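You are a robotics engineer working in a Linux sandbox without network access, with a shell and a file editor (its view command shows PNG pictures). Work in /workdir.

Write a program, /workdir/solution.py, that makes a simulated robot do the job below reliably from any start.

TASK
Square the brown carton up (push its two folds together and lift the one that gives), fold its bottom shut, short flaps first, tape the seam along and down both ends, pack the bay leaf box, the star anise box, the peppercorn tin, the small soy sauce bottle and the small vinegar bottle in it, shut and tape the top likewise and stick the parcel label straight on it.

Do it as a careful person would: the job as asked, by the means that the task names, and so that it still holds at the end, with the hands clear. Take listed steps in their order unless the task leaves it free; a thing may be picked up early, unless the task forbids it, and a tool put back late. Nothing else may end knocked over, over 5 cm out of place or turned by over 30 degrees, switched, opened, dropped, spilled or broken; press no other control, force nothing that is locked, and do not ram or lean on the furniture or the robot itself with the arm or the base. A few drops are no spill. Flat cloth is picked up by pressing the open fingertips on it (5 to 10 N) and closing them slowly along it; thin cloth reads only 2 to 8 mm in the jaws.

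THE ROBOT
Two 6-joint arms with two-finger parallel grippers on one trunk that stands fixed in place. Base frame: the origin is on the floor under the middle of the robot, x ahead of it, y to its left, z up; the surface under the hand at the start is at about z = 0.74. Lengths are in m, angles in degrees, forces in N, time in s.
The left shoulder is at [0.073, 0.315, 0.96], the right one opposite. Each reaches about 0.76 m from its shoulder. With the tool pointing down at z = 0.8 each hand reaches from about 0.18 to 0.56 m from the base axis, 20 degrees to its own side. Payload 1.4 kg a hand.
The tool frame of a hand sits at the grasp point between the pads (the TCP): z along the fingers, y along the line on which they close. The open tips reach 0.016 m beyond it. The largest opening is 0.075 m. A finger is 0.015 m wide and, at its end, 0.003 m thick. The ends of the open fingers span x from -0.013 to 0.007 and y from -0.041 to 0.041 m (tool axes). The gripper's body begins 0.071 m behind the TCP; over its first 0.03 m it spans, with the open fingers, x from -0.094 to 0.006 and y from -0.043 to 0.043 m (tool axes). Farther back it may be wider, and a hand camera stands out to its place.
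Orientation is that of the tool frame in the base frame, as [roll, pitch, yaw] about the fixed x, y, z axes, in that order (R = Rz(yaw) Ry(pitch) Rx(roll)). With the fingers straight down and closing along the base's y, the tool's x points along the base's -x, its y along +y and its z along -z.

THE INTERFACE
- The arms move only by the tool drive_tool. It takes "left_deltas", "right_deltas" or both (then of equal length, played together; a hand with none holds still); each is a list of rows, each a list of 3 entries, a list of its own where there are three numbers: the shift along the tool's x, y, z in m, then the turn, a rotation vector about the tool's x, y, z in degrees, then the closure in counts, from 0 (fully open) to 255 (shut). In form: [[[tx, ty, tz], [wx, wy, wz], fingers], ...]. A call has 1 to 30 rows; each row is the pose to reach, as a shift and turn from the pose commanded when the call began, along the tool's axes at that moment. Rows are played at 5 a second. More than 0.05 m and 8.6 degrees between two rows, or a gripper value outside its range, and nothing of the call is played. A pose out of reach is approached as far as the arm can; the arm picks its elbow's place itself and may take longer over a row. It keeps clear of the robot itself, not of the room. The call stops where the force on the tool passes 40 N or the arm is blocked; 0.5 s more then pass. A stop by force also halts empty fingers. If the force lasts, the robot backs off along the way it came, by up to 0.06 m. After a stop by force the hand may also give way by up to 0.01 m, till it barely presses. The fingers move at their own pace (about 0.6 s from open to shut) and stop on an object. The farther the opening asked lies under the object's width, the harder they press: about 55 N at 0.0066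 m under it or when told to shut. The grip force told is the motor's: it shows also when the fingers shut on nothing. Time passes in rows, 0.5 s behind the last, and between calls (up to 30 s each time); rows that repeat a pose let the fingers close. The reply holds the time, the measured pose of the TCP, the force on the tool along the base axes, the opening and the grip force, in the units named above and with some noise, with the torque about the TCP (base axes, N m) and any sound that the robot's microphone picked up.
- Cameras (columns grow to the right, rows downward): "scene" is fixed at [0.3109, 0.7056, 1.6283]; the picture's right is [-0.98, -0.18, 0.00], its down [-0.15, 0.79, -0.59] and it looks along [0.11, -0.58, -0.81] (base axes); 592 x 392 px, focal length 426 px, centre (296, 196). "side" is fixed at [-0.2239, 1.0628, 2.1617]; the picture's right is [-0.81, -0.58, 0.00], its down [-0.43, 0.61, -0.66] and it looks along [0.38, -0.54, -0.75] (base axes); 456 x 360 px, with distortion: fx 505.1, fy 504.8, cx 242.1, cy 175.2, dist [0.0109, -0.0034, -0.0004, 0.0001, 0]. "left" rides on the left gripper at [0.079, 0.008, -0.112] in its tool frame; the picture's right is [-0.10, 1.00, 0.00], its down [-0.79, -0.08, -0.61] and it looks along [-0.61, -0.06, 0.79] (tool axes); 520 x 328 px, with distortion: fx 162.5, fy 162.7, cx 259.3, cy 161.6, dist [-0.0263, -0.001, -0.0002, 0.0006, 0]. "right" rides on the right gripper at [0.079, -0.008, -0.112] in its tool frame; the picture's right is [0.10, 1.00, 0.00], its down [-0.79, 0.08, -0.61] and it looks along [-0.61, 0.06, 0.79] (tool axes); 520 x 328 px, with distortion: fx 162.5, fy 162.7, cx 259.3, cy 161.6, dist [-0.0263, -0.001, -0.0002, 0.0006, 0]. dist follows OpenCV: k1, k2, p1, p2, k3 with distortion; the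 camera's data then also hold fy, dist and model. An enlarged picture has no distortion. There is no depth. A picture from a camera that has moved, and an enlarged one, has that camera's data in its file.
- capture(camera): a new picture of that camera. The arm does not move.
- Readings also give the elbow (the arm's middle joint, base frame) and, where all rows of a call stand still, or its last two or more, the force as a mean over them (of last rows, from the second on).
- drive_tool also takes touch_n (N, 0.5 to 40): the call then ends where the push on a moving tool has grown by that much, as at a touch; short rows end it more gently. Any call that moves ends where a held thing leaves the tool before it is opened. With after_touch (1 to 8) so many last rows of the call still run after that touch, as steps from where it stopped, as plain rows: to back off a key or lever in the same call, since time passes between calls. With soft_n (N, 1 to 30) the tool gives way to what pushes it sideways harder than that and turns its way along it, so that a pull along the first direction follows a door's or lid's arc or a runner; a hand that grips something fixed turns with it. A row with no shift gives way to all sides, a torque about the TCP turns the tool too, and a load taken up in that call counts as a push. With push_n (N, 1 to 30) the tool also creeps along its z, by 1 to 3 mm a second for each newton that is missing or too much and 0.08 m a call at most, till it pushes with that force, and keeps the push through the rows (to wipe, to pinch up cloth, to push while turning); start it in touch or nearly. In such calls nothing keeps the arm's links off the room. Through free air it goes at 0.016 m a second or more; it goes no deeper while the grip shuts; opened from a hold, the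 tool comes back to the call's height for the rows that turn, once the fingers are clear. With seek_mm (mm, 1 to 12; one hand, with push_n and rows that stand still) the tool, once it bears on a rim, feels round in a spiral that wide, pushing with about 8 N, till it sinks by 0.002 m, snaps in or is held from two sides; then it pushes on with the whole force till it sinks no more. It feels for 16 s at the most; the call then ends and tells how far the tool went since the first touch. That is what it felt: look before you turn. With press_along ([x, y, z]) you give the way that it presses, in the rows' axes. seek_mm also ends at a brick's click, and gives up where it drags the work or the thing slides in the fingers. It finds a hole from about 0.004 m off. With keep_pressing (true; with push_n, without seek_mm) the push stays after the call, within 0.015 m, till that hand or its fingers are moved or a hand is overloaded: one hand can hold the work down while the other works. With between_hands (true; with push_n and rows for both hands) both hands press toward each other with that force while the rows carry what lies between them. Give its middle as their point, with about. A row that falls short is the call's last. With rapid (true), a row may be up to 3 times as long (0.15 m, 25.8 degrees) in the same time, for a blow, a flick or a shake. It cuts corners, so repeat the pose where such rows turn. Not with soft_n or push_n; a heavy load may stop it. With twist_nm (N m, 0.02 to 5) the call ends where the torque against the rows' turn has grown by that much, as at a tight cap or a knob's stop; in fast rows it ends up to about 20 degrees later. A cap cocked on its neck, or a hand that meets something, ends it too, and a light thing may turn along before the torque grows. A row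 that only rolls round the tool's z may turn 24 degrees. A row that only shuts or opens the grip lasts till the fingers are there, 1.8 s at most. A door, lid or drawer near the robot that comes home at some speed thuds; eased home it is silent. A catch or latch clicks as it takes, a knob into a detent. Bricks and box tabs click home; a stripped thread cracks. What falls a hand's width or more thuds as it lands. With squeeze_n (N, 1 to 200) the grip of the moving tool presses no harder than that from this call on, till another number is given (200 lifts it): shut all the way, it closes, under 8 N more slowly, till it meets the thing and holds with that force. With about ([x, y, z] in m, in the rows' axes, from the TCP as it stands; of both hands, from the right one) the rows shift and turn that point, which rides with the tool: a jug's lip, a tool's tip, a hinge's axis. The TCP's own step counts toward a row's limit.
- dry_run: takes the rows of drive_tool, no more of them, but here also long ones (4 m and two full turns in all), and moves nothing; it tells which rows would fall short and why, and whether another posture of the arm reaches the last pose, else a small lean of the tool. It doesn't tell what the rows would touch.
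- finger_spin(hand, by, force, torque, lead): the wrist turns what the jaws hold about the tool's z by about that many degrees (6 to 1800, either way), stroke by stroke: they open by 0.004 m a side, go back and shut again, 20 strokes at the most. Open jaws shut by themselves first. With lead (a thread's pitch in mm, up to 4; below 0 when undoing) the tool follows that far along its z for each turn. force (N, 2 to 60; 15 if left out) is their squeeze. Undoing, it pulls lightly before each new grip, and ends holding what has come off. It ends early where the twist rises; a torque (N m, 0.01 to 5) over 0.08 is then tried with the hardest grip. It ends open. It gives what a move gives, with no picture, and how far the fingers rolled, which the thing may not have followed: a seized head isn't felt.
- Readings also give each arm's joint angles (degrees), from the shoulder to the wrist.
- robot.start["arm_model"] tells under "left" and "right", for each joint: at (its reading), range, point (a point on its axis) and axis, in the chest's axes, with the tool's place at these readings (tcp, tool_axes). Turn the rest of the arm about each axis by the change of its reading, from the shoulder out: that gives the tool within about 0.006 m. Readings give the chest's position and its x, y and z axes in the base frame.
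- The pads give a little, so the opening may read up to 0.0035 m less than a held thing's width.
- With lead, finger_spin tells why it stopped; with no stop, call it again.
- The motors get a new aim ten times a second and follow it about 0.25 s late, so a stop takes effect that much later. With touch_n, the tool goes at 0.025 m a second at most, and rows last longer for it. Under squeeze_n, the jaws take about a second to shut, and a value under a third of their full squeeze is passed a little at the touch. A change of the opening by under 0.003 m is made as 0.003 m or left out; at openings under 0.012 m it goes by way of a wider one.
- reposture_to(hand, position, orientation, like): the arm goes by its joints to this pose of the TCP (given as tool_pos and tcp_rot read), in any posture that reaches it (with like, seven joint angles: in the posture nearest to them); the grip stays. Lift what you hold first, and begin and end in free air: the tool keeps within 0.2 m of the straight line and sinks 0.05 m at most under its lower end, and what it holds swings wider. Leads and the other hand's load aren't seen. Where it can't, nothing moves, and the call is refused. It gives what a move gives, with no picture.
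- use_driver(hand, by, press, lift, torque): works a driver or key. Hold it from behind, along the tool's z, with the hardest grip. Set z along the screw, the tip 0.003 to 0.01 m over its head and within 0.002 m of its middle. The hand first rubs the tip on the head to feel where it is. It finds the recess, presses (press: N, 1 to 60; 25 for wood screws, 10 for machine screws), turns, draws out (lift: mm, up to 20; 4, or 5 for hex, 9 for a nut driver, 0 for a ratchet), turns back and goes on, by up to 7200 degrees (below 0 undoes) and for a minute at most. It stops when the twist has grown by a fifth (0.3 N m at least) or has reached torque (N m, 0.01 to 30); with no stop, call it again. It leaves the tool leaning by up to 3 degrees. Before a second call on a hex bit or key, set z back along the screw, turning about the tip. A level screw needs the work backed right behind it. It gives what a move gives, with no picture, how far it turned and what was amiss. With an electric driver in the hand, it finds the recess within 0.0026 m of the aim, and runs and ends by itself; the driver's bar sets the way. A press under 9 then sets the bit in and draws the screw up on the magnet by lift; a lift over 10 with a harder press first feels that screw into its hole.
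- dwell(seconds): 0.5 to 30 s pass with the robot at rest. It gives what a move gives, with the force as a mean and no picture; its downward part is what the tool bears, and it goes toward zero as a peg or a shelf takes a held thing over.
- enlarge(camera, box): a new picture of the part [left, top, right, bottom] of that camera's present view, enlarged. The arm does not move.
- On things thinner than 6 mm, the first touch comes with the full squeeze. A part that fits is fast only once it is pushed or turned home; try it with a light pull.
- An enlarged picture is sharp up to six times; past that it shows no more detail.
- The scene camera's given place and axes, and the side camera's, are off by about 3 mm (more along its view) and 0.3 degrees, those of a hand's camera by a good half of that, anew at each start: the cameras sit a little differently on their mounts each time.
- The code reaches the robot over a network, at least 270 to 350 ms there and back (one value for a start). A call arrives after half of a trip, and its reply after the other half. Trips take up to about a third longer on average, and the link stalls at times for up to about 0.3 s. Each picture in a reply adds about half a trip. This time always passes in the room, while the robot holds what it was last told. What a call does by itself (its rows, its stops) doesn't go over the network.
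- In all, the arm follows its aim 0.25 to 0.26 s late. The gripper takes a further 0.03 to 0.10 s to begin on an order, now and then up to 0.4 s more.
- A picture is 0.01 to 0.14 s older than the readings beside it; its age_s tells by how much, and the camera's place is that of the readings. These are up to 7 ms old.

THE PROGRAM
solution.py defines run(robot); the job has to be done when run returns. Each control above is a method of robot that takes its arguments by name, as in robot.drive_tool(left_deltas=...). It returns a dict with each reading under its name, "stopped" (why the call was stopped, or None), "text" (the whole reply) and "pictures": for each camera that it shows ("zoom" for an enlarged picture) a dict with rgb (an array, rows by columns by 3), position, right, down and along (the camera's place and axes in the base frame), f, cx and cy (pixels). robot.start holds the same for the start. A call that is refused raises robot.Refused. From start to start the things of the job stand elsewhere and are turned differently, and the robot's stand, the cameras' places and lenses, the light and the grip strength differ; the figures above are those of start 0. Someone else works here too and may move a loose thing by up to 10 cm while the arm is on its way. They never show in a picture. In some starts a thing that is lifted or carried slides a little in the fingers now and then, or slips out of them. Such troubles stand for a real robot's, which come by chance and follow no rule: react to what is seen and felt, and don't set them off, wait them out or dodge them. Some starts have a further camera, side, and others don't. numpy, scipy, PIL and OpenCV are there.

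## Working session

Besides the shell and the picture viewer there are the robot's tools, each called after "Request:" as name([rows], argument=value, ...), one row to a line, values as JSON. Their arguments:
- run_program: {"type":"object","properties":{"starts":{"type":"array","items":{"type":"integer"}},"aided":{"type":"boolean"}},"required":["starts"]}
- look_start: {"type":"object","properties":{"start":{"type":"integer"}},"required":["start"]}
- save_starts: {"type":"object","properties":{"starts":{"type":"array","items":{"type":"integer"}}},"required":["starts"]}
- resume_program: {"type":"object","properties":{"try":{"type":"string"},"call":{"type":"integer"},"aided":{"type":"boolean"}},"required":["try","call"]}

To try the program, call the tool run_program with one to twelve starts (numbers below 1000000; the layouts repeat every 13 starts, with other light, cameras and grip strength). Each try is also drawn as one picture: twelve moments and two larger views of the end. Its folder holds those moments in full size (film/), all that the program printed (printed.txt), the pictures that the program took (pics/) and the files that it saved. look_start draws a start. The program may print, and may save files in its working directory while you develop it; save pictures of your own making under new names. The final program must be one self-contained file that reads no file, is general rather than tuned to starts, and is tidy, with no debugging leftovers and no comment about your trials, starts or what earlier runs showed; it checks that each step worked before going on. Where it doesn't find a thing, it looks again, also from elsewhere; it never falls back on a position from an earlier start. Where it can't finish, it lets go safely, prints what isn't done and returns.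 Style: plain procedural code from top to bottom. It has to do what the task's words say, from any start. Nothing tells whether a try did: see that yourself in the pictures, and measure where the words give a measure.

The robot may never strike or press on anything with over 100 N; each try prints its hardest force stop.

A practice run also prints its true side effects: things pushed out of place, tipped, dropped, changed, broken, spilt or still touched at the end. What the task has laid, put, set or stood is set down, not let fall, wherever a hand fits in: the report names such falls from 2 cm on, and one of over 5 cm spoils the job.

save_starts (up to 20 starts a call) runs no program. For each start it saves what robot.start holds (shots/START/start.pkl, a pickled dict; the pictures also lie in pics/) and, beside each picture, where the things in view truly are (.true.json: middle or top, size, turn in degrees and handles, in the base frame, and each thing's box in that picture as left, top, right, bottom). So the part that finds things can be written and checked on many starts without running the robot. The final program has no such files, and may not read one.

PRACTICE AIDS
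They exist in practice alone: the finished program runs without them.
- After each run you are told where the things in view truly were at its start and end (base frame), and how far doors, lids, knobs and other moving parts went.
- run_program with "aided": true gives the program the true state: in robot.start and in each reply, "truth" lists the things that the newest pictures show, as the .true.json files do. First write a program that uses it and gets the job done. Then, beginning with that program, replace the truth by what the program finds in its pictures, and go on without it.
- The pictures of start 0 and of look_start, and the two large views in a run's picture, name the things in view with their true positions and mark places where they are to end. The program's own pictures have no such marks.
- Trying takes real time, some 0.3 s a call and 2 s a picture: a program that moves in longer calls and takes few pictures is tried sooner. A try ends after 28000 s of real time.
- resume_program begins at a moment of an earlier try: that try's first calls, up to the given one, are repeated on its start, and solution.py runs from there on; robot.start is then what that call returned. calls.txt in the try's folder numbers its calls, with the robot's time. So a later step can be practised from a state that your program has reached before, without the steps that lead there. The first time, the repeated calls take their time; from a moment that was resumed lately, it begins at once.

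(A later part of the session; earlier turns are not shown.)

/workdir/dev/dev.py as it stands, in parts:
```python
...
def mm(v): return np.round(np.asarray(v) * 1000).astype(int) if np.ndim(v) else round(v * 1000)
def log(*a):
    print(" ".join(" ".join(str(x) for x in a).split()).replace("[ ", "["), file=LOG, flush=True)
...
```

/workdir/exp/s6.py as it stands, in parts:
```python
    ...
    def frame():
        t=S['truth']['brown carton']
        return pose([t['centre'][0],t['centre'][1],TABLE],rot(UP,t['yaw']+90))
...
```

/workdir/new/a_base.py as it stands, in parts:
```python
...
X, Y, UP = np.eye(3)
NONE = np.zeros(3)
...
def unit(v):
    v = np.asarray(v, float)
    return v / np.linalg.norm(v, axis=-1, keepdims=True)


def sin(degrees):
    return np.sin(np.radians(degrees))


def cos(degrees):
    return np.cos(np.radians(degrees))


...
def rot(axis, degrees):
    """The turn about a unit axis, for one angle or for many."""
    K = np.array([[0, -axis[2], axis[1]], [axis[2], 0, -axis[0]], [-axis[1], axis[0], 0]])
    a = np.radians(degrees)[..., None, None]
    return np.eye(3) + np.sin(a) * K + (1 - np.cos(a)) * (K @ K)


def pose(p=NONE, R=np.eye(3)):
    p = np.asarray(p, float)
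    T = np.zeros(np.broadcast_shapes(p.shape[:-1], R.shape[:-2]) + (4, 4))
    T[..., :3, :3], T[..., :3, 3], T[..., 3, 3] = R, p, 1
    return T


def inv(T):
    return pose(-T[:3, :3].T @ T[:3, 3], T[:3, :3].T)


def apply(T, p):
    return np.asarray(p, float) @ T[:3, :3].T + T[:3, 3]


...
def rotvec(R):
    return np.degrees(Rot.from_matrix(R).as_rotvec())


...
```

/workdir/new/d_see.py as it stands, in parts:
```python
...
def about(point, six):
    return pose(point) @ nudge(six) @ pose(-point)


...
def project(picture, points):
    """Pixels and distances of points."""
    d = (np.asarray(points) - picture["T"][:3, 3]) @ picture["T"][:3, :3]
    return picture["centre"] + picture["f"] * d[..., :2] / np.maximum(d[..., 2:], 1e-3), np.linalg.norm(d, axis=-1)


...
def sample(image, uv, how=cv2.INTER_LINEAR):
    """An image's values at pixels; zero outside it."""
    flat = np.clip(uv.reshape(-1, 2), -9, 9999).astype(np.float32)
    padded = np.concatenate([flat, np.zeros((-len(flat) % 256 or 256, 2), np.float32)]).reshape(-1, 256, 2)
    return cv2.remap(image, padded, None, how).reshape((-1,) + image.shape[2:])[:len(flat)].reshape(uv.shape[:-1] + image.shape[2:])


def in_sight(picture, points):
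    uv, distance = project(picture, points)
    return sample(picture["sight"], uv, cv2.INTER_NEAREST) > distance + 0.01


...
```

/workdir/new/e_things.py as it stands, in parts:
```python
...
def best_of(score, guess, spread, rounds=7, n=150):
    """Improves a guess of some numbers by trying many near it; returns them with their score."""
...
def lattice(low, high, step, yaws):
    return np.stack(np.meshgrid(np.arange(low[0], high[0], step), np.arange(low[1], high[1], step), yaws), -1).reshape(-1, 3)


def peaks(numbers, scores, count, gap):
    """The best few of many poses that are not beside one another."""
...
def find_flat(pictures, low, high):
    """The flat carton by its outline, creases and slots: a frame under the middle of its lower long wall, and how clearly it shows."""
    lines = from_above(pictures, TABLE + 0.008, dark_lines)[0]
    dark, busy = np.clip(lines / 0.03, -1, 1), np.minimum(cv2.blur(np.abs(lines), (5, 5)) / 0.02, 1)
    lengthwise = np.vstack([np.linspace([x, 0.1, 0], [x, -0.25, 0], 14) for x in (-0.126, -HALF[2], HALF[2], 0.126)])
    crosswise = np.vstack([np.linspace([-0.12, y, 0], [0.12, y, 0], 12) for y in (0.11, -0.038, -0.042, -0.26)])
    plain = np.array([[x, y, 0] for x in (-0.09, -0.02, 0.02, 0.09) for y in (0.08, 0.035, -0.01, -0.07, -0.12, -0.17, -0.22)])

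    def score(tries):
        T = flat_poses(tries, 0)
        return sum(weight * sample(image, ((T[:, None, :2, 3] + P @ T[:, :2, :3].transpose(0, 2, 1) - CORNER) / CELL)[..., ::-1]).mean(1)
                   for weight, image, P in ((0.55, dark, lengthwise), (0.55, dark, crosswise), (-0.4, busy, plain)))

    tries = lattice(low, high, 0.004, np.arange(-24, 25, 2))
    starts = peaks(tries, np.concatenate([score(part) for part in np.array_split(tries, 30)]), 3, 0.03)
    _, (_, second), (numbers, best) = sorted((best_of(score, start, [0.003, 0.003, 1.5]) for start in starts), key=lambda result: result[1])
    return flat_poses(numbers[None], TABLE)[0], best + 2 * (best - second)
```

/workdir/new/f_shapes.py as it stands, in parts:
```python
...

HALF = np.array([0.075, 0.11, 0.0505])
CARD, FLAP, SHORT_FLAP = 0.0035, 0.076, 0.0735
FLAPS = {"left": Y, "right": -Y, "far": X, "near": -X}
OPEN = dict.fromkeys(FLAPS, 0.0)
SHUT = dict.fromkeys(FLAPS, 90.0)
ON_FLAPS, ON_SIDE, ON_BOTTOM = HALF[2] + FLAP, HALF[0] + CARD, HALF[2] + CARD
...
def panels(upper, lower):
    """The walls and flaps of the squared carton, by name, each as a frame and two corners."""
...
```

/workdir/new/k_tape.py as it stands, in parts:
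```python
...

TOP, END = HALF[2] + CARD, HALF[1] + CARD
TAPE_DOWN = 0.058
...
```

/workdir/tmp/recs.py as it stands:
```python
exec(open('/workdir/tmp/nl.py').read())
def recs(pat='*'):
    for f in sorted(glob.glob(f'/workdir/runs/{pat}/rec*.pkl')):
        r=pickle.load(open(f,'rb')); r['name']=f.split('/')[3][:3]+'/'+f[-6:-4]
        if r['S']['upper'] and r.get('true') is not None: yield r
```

```bash
cd /workdir && cat > new/g_sight.py <<'E'
# ---------------------------------------------------------------- finding the squared carton by its edges

def edge_maps(picture):
    """For a fine and a coarse search, and eight directions each: how much more of an edge there is at a pixel than round about."""
    if "edges" not in picture:
        logs = np.log(cv2.GaussianBlur(picture["rgb"].astype(np.float32), (0, 0), 0.9) + 10)
        shades = np.dstack([logs.mean(2), 1.5 * (logs[..., 0] - logs[..., 2])])
        gx, gy = (cv2.Sobel(shades, cv2.CV_32F, *order) / 8 for order in ((1, 0), (0, 1)))
        fine, coarse = [], []
        for angle in np.arange(8) * 22.5:
            over, along = (np.linalg.norm(float(cos(a)) * gx + float(sin(a)) * gy, axis=2) for a in (angle, angle + 90))
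            edge = np.maximum(over - 1.5 * along, 0)
            edge /= edge + 0.025
            wide = cv2.dilate(cv2.GaussianBlur(edge, (0, 0), 1), np.ones((7, 7), np.uint8))
            fine.append(cv2.GaussianBlur(edge, (0, 0), 1.3) - cv2.blur(edge, (31, 31)))
            coarse.append(cv2.GaussianBlur(wide, (0, 0), 1.5) - cv2.blur(wide, (41, 41)))
        picture["edges"] = np.vstack(fine), np.vstack(coarse)
    return picture["edges"]


def carton_edges(upper, lower):
    """Points on the carton's edges and the edges' directions there, in its own frame."""
    lines = [([a * ON_SIDE, b * END, -HALF[2]], [a * ON_SIDE, b * END, HALF[2]]) for a in (-1, 1) for b in (-1, 1)]
    for name, (F, low, high) in panels(upper, lower).items():
        if "wall" not in name:
            angle = (lower if "below" in name else upper)[name.split()[0]]
            rim = apply(F, [[x, CARD / 2 if angle < 70 else CARD, z] for x, z in ((low[0], 0), (low[0], high[2]), (high[0], high[2]), (high[0], 0))])
            lines += list(zip(rim, rim[1:])) * (angle < 70) + [(rim[0], rim[3])] * (angle > 30)
    rows = [np.r_[p, unit(np.subtract(b, a))] for a, b in lines for p in np.linspace(a, b, 2 * round(np.linalg.norm(np.subtract(b, a)) / 0.01) + 1)[1::2]]
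    return np.array(rows)


def unhidden(points, eye, upper, lower):
    """Which points, in the carton's frame, none of its panels hides from an eye."""
    free, starts = np.ones(len(points), bool), points + 0.008 * unit(eye - points)
    for F, low, high in panels(upper, lower).values():
        a, b = apply(inv(F), starts) - CARD / 2 * Y, apply(inv(F), eye) - CARD / 2 * Y
        share = a[:, 1] / (a[:, 1] - b[1] + 1e-9)
        hit = (a + share[:, None] * (b - a))[:, ::2]
        free &= ~((share > 0) & (share < 1) & (hit > np.array(low)[::2] - 0.003).all(1) & (hit < np.array(high)[::2] + 0.003).all(1))
    return free


def edge_match(picture, edges, B, level):
    """For each of many poses of the carton, the sum of the edge map over its edges' points, and how many of them are in sight."""
    places = B[:, None, :3, 3] + edges[:, :3] @ B[:, :3, :3].transpose(0, 2, 1)
    uv, distance = project(picture, places)
    way = project(picture, places + 0.004 * edges[:, 3:] @ B[:, :3, :3].transpose(0, 2, 1))[0] - uv
    weight = (sample(picture["sight"], uv, cv2.INTER_NEAREST) > distance + 0.01) * np.minimum(np.linalg.norm(way, axis=-1) / 3, 1)
    uv[..., 1] += np.round(np.arctan2(-way[..., 0], way[..., 1]) * 8 / math.pi) % 8 * len(picture["rgb"])
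    return (weight * sample(edge_maps(picture)[level], uv)).sum(1), weight.sum(1)


def fit_carton(pictures, before, upper, lower, within=0.125):
    """The carton, shifted and turned on the table from where it was before, as it best fits the pictures; how well it fits and by what lead."""
    edges = carton_edges(upper, lower)

    def poses(numbers):
        return pose(before[:3, 3] + numbers * (X + Y), rot(UP, numbers[:, 2]) @ before[:3, :3])

    def judge(near, level, every=1):
        shown = [edges[unhidden(edges[:, :3], apply(inv(poses(near[None])[0]), picture["T"][:3, 3]), upper, lower)][::every] for picture in pictures]
        return lambda numbers: np.sum([edge_match(picture, own, poses(numbers), level) for picture, own in zip(pictures, shown) if len(own)], 0)

    tries, rough = lattice((-within, -within), (within, within), 0.007, np.arange(-32, 33, 4)), judge(NONE, 1, 3)
    results = []
    for start in [NONE] + peaks(tries, np.concatenate([rough(part)[0] for part in np.array_split(tries, 12)]), 4, 0.02):
        for level, spread in ((1, [0.005, 0.005, 2.5]), (0, [0.003, 0.003, 1.5])):
            fine = judge(start, level)
            start = best_of(lambda numbers: fine(numbers)[0], start, spread, 4, 64)[0]
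        results.append((*fine(start[None])[:, 0], start))
    total, count, best = max(results, key=lambda result: result[0])
    rival = max([other for other, _, numbers in results if np.linalg.norm((numbers - best) * [1, 1, 0.002]) > 0.012] + [0])
    return poses(best[None])[0], total / (count + 30), 1 - rival / max(total, 1e-6), count


E
sed -i 's/^TOP, END = HALF\[2\] + CARD, HALF\[1\] + CARD$//' new/k_tape.py && sed -i 's/^ON_FLAPS, ON_SIDE, ON_BOTTOM = .*/&\nTOP, END = HALF[2] + CARD, HALF[1] + CARD/' new/f_shapes.py
cat > tmp/t_fc.py <<'E'
exec(open('/workdir/tmp/recs.py').read())
def draw(p,B,upper,lower,col=(0,255,0),im=None):
    im=np.ascontiguousarray(p['rgb'][...,::-1]) if im is None else im; e=carton_edges(upper,lower); e=e[unhidden(e[:,:3],apply(inv(B),p['T'][:3,3]),upper,lower)]
    P=apply(B,e[:,:3]); ok=in_sight(p,P)
    for (u,v),o in zip(project(p,P)[0],ok):
        if abs(u)<2000 and abs(v)<2000: cv2.circle(im,(round(u),round(v)),1,col if o else (255,0,0),-1)
    return im
if __name__=='__main__':
  dice=np.random.default_rng(1); pat=sys.argv[1]; drop=sys.argv[2].split(',') if len(sys.argv)>2 else []
  for r in recs(pat):
    t=time.time(); T=r['true']; up,lo=r['S']['upper'],r['S']['lower']; pics=[p for p in r['pictures'] if p['camera'] not in drop]
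    d=dice.uniform(-0.07,0.07,3)*(X+Y); before=pose(T[:3,3]+d,rot(UP,dice.uniform(-20,20))@T[:3,:3])
    B,s,lead,n=fit_carton(pics,before,up,lo)
    print(r['name'],r['tag'],mm(B[:2,3]-T[:2,3]),round(rotvec(B[:3,:3]@T[:3,:3].T)[2],1),f's={s:.2f} lead={lead:.2f} n={n:.0f} t={time.time()-t:.1f}')
E
python tmp/t_fc.py '0[78][3567]*'
```

```text
073/01  [-1  1] -0.2 s=0.26 lead=0.43 n=404 t=2.1
075/01 fold [ 1 -7] -0.8 s=0.19 lead=1.00 n=533 t=2.1
075/02 pinch [-6 -6] -4.4 s=0.20 lead=0.46 n=518 t=2.0
075/03 pinch [ 2 -5] -0.1 s=0.24 lead=0.64 n=388 t=2.0
075/04 pinch [27 -3] -6.2 s=0.06 lead=0.05 n=368 t=1.8
075/05 pinch [74 31] -3.8 s=0.03 lead=0.03 n=544 t=1.9
075/06 pinch [74 -3] -2.1 s=0.05 lead=0.24 n=542 t=2.4
075/07 pinch [73 -3] -2.1 s=0.06 lead=0.30 n=542 t=2.1
075/08 pinch [114 -11] 10.9 s=0.04 lead=0.07 n=541 t=2.2
076/01 fold [ 1 -8] -1.0 s=0.19 lead=0.22 n=534 t=2.2
076/02 pinch [-6 -6] -4.8 s=0.19 lead=0.33 n=524 t=1.9
076/03 pinch [ 0 -4] -0.2 s=0.23 lead=0.57 n=386 t=1.8Traceback (most recent call last):
  File "/workdir/tmp/t_fc.py", line 13, in <module>
    B,s,lead,n=fit_carton(pics,before,up,lo)
               ~~~~~~~~~~^^^^^^^^^^^^^^^^^^^
  File "/workdir/new/g_sight.py", line 56, in fit_carton
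    edges = carton_edges(upper, lower)
  File "/workdir/new/g_sight.py", line 28, in carton_edges
    lines += list(zip(rim, rim[1:])) * (angle < 70) + [(rim[0], rim[3])] * (angle > 30)
             ~~~~~~~~~~~~~~~~~~~~~~~~^~~~~~~~~~~~~~
TypeError: can't multiply sequence by non-int of type 'numpy.bool'
```

```bash
cd /workdir && python - <<'E'
p='new/g_sight.py'; s=open(p).read()
s=s.replace("lines += list(zip(rim, rim[1:])) * (angle < 70) + [(rim[0], rim[3])] * (angle > 30)","lines += (list(zip(rim, rim[1:])) if angle < 70 else []) + ([(rim[0], rim[3])] if angle > 30 else [])")
s=s.replace('''def carton_edges(upper, lower):
    """Points on the carton's edges and the edges' directions there, in its own frame."""
    lines = [([a * ON_SIDE, b * END, -HALF[2]], [a * ON_SIDE, b * END, HALF[2]]) for a in (-1, 1) for b in (-1, 1)]
''','''def carton_edges(upper, lower):
    """Points on the carton's edges and the edges' directions there, in its own frame."""
    lines = [([a * ON_SIDE, b * END, -HALF[2]], [a * ON_SIDE, b * END, HALF[2]]) for a in (-1, 1) for b in (-1, 1)]
''')
open(p,'w').write(s)
E
python tmp/t_fc.py '076*' | tail -2; python tmp/t_fc.py '077*'; python tmp/t_fc.py '08[3459]*'
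cat > tmp/v_fc.py <<'E'
exec(open('/workdir/tmp/t_fc.py').read().split("if __name__")[0])
rows=[]
for r in recs():
    if r['name'] in sys.argv[1:]:
        T=r['true']; up,lo=r['S']['upper'],r['S']['lower']; B=fit_carton(r['pictures'],T,up,lo)[0]
        ims=[cv2.resize(draw(p,B,up,lo),(500,330),interpolation=cv2.INTER_AREA) for p in r['pictures']]
        rows.append(np.hstack(ims+[np.zeros_like(ims[0])]*(4-len(ims))))
cv2.imwrite('tmp/a.jpg',np.vstack(rows),[1,90])
E
python tmp/v_fc.py 076/02 077/01 084/01 089/03
```

```text
076/03 pinch [ 1 -4] -0.2 s=0.23 lead=0.62 n=386 t=1.9
076/04 pinch [1 1] -0.8 s=0.26 lead=1.00 n=399 t=2.1
077/01 roof [2 3] -0.6 s=0.22 lead=0.58 n=430 t=2.0
083/01 turn [-1  7] -1.5 s=0.25 lead=0.50 n=297 t=1.5
083/02 nip [-1  3] -0.8 s=0.23 lead=0.46 n=319 t=1.7
083/03 on end [0 1] -0.3 s=0.27 lead=0.65 n=272 t=1.7
083/04 pinch [0 3] 0.5 s=0.28 lead=0.56 n=447 t=3.0
083/05 pinch [ 1 -1] -0.1 s=0.24 lead=0.75 n=432 t=2.2
084/01 pack [1 1] -0.2 s=0.25 lead=0.60 n=373 t=1.9
084/02 pack [1 1] -0.4 s=0.25 lead=0.61 n=375 t=1.4
084/03 pack [0 0] -0.4 s=0.24 lead=0.56 n=453 t=2.1
084/04 pack [0 1] -0.7 s=0.24 lead=0.48 n=468 t=2.1
084/05 pack [1 1] -0.3 s=0.24 lead=0.62 n=365 t=1.5
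085/01 fold [0 1] -0.4 s=0.24 lead=0.72 n=333 t=2.6
085/02 pinch [0 2] -0.4 s=0.23 lead=0.46 n=467 t=1.9
085/03 pinch [0 2] -0.7 s=0.23 lead=0.71 n=334 t=1.4
085/04 pinch [0 0] -0.1 s=0.21 lead=0.46 n=339 t=1.6
085/05 roof [1 7] 0.2 s=0.17 lead=0.50 n=346 t=1.3
089/01 shift [-3 10] -0.7 s=0.21 lead=0.24 n=240 t=1.0
089/02 nip [-2  1] -0.2 s=0.21 lead=0.26 n=197 t=1.2
089/03 label [-2  6] -0.1 s=0.21 lead=0.35 n=302 t=1.3
```

View /workdir/tmp/a.jpg

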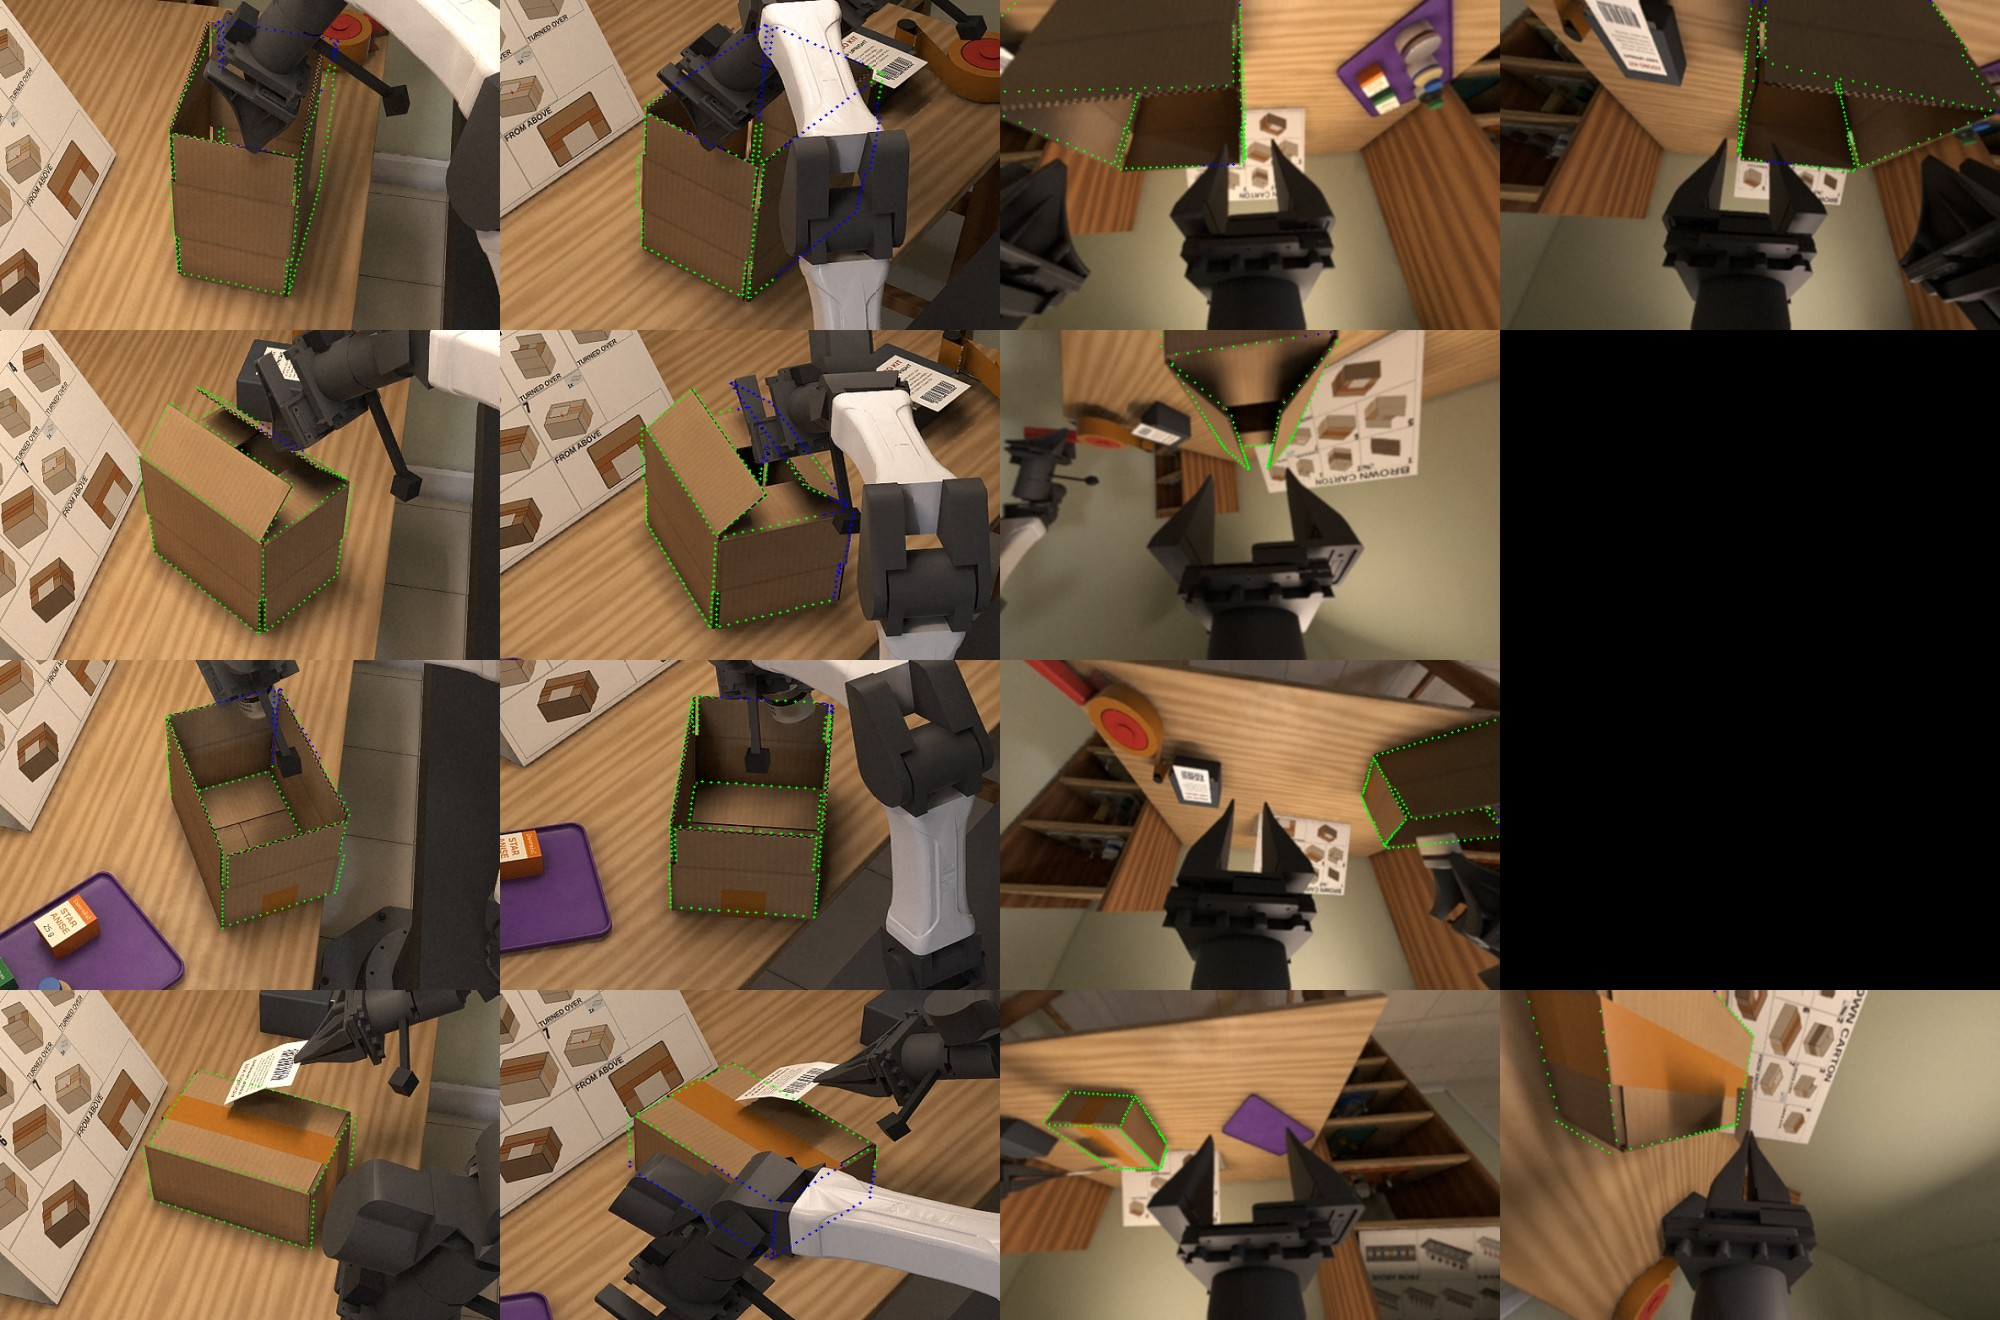

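```bash
cd /workdir && python - <<'E'
p='new/f_shapes.py'; s=open(p).read()
s=s.replace("HALF = np.array([0.075, 0.11, 0.0505])\nCARD, FLAP, SHORT_FLAP = 0.0035, 0.076, 0.0735","HALF = np.array([0.075, 0.11, 0.049])\nCARD, FLAP, SHORT_FLAP = 0.0035, 0.0775, 0.0765")
open(p,'w').write(s)
p='new/e_things.py'; s=open(p).read()
s=s.replace("for x in (-0.126, -HALF[2], HALF[2], 0.126)","for x in (-0.126, -0.0505, 0.0505, 0.126)")
open(p,'w').write(s)
p='new/g_sight.py'; s=open(p).read()
s=s.replace('''    for name, (F, low, high) in panels(upper, lower).items():
        if "wall"''','''    if upper == SHUT:
        lines += [([x, -END, TOP], [x, END, TOP]) for x in (-TAPE / 2, TAPE / 2)]
    for name, (F, low, high) in panels(upper, lower).items():
        if "wall"''')
a=s.index('def fit_carton')
s=s[:a]+'''def fit_carton(pictures, before, upper, lower):
    """The carton, shifted and turned on the table from where it was before, as it best fits the pictures; its walls' shear; and how clearly it shows."""
    edges, loose = carton_edges(upper, lower), upper == lower == OPEN

    def poses(numbers, sheared=True):
        shear = np.eye(3) + sheared * loose * (rot(UP, numbers[:, 3]) - np.eye(3)) * X
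        return pose(before[:3, 3] + numbers[:, :3] * (X + Y), rot(UP, numbers[:, 2]) @ before[:3, :3] @ shear)

    def judge(near, level, every=1):
        back = inv(poses(near[None], False)[0])
        shown = [edges[unhidden(edges[:, :3], apply(back, picture["T"][:3, 3]), upper, lower)][::every] for picture in pictures]
        return lambda numbers: np.sum([edge_match(picture, own, poses(numbers), level) for picture, own in zip(pictures, shown) if len(own)], 0)

    tries = np.pad(lattice((-0.126, -0.126), (0.13, 0.13), 0.007, np.arange(-32, 33, 4)), ((0, 0), (0, 1)))
    rough, results = judge(np.zeros(4), 1, 3), []
    for start in [np.zeros(4)] + peaks(tries, np.concatenate([rough(part)[0] for part in np.array_split(tries, 12)]), 4, 0.02):
        for level, spread in [(1, [0.005, 0.005, 3, 6])] * (1 + loose) + [(0, [0.003, 0.003, 1.5, 2.5])]:
            fine = judge(start, level)
            start = best_of(lambda numbers: fine(numbers)[0], start, spread, 4, 80)[0]
        results.append((*fine(start[None])[:, 0], start))
    total, count, best = max(results, key=lambda result: result[0])
    rival = max([other for other, _, numbers in results if np.linalg.norm((numbers - best)[:3] * [1, 1, 0.002]) > 0.02] + [0])
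    return poses(best[None], False)[0], loose * best[3], total / (count + 40), 1 - rival / max(total, 1e-6), count


'''
open(p,'w').write(s)
p='new/f_shapes.py'; s=open(p).read()
s=s.replace("TOP, END = HALF[2] + CARD, HALF[1] + CARD","TOP, END, TAPE = HALF[2] + CARD, HALF[1] + CARD, 0.048")
open(p,'w').write(s)
p='tmp/t_fc.py'; s=open(p).read()
s=s.replace("T=r['true']; up","T=r['true']; T[2,3]-=0.0015*(abs(T[2,3]-0.794)<0.0005); up").replace("B,s,lead,n=","B,sh,s,lead,n=").replace("f's={s","f'sh={sh:.0f} s={s")
open(p,'w').write(s)
E
for p in '07[367]*' '08[3459]*'; do paste <(python tmp/t_fc.py "$p") <(python tmp/t_fc.py "$p" side | cut -d[ -f2); done
```

```text
073/01  [0 1] -0.3 sh=-0 s=0.28 lead=0.44 n=413 t=3.0	1 1] -0.1 sh=-0 s=0.28 lead=0.37 n=292 t=1.8
076/01 fold [ 1 -5] -0.6 sh=-6 s=0.25 lead=0.45 n=537 t=2.9	 2 -4] -0.3 sh=-6 s=0.24 lead=1.00 n=385 t=2.2
076/02 pinch [ 2 -7] -0.5 sh=-6 s=0.25 lead=0.47 n=533 t=2.5	 2 -7] -0.6 sh=-6 s=0.24 lead=0.51 n=437 t=1.9
076/03 pinch [ 1 -4] -0.2 sh=0 s=0.23 lead=0.49 n=392 t=2.1	 1 -4] 0.1 sh=0 s=0.23 lead=0.44 n=281 t=1.7
076/04 pinch [1 0] -0.9 sh=0 s=0.25 lead=0.52 n=401 t=2.1	3 1] 0.1 sh=0 s=0.25 lead=0.48 n=302 t=1.5
077/01 roof [2 2] -0.7 sh=0 s=0.21 lead=0.60 n=433 t=1.6	3 3] -0.9 sh=-0 s=0.20 lead=0.53 n=289 t=1.2
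083/01 turn [0 5] -0.9 sh=-0 s=0.29 lead=0.51 n=395 t=2.2	1 6] -0.7 sh=-0 s=0.30 lead=0.37 n=290 t=1.3
083/02 nip [1 3] -0.0 sh=0 s=0.26 lead=0.51 n=423 t=2.1	1 3] 0.1 sh=0 s=0.24 lead=0.48 n=336 t=1.5
083/03 on end [1 1] 0.1 sh=0 s=0.26 lead=0.66 n=276 t=1.7	2 1] -0.0 sh=-0 s=0.24 lead=0.57 n=190 t=1.2
083/04 pinch [1 3] 0.6 sh=0 s=0.28 lead=0.59 n=455 t=1.9	1 5] 1.2 sh=-0 s=0.27 lead=0.61 n=349 t=2.4
083/05 pinch [ 2 -1] -0.1 sh=-0 s=0.24 lead=0.71 n=444 t=2.0	3 0] -0.1 sh=-0 s=0.23 lead=0.67 n=373 t=2.8
084/01 pack [1 1] -0.2 sh=0 s=0.25 lead=0.60 n=378 t=2.0	2 1] -0.2 sh=0 s=0.22 lead=0.58 n=219 t=0.9
084/02 pack [1 1] -0.3 sh=0 s=0.25 lead=0.61 n=386 t=1.6	2 1] -0.3 sh=0 s=0.24 lead=0.56 n=222 t=1.0
084/03 pack [0 0] -0.2 sh=0 s=0.24 lead=0.56 n=465 t=2.2	 1 -1] -0.1 sh=0 s=0.23 lead=0.64 n=309 t=2.0
084/04 pack [1 1] -0.6 sh=-0 s=0.24 lead=0.49 n=474 t=2.2	0 0] -1.0 sh=-0 s=0.21 lead=0.59 n=315 t=1.9
084/05 pack [1 1] -0.3 sh=0 s=0.24 lead=0.61 n=373 t=1.7	2 1] -0.3 sh=0 s=0.22 lead=0.65 n=218 t=1.1
085/01 fold [1 1] -0.4 sh=-0 s=0.25 lead=0.72 n=340 t=2.0	1 1] -0.3 sh=0 s=0.25 lead=0.71 n=299 t=1.6
085/02 pinch [0 2] -0.3 sh=-0 s=0.23 lead=0.45 n=476 t=2.0	1 2] -0.6 sh=0 s=0.21 lead=0.40 n=365 t=1.6
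085/03 pinch [1 2] -1.1 sh=-0 s=0.24 lead=0.53 n=344 t=2.4	1 2] -0.6 sh=0 s=0.23 lead=0.43 n=241 t=1.4
085/04 pinch [1 0] -0.1 sh=0 s=0.24 lead=0.82 n=335 t=1.7	 1 -1] -0.0 sh=-0 s=0.23 lead=0.49 n=259 t=1.3
085/05 roof [2 4] 0.3 sh=0 s=0.17 lead=0.55 n=343 t=1.5	3 4] 0.4 sh=0 s=0.18 lead=0.56 n=258 t=1.0
089/01 shift [-2  7] -0.5 sh=-0 s=0.26 lead=0.33 n=327 t=1.5	-1  8] -0.1 sh=-0 s=0.29 lead=0.36 n=235 t=0.9
089/02 nip [-1  2] 0.6 sh=-0 s=0.25 lead=0.34 n=301 t=1.6	-1  2] 1.0 sh=0 s=0.22 lead=0.27 n=220 t=1.3
089/03 label [-1  5] -0.3 sh=-0 s=0.28 lead=0.30 n=430 t=2.3	0 5] -0.2 sh=0 s=0.28 lead=0.33 n=345 t=1.2
```

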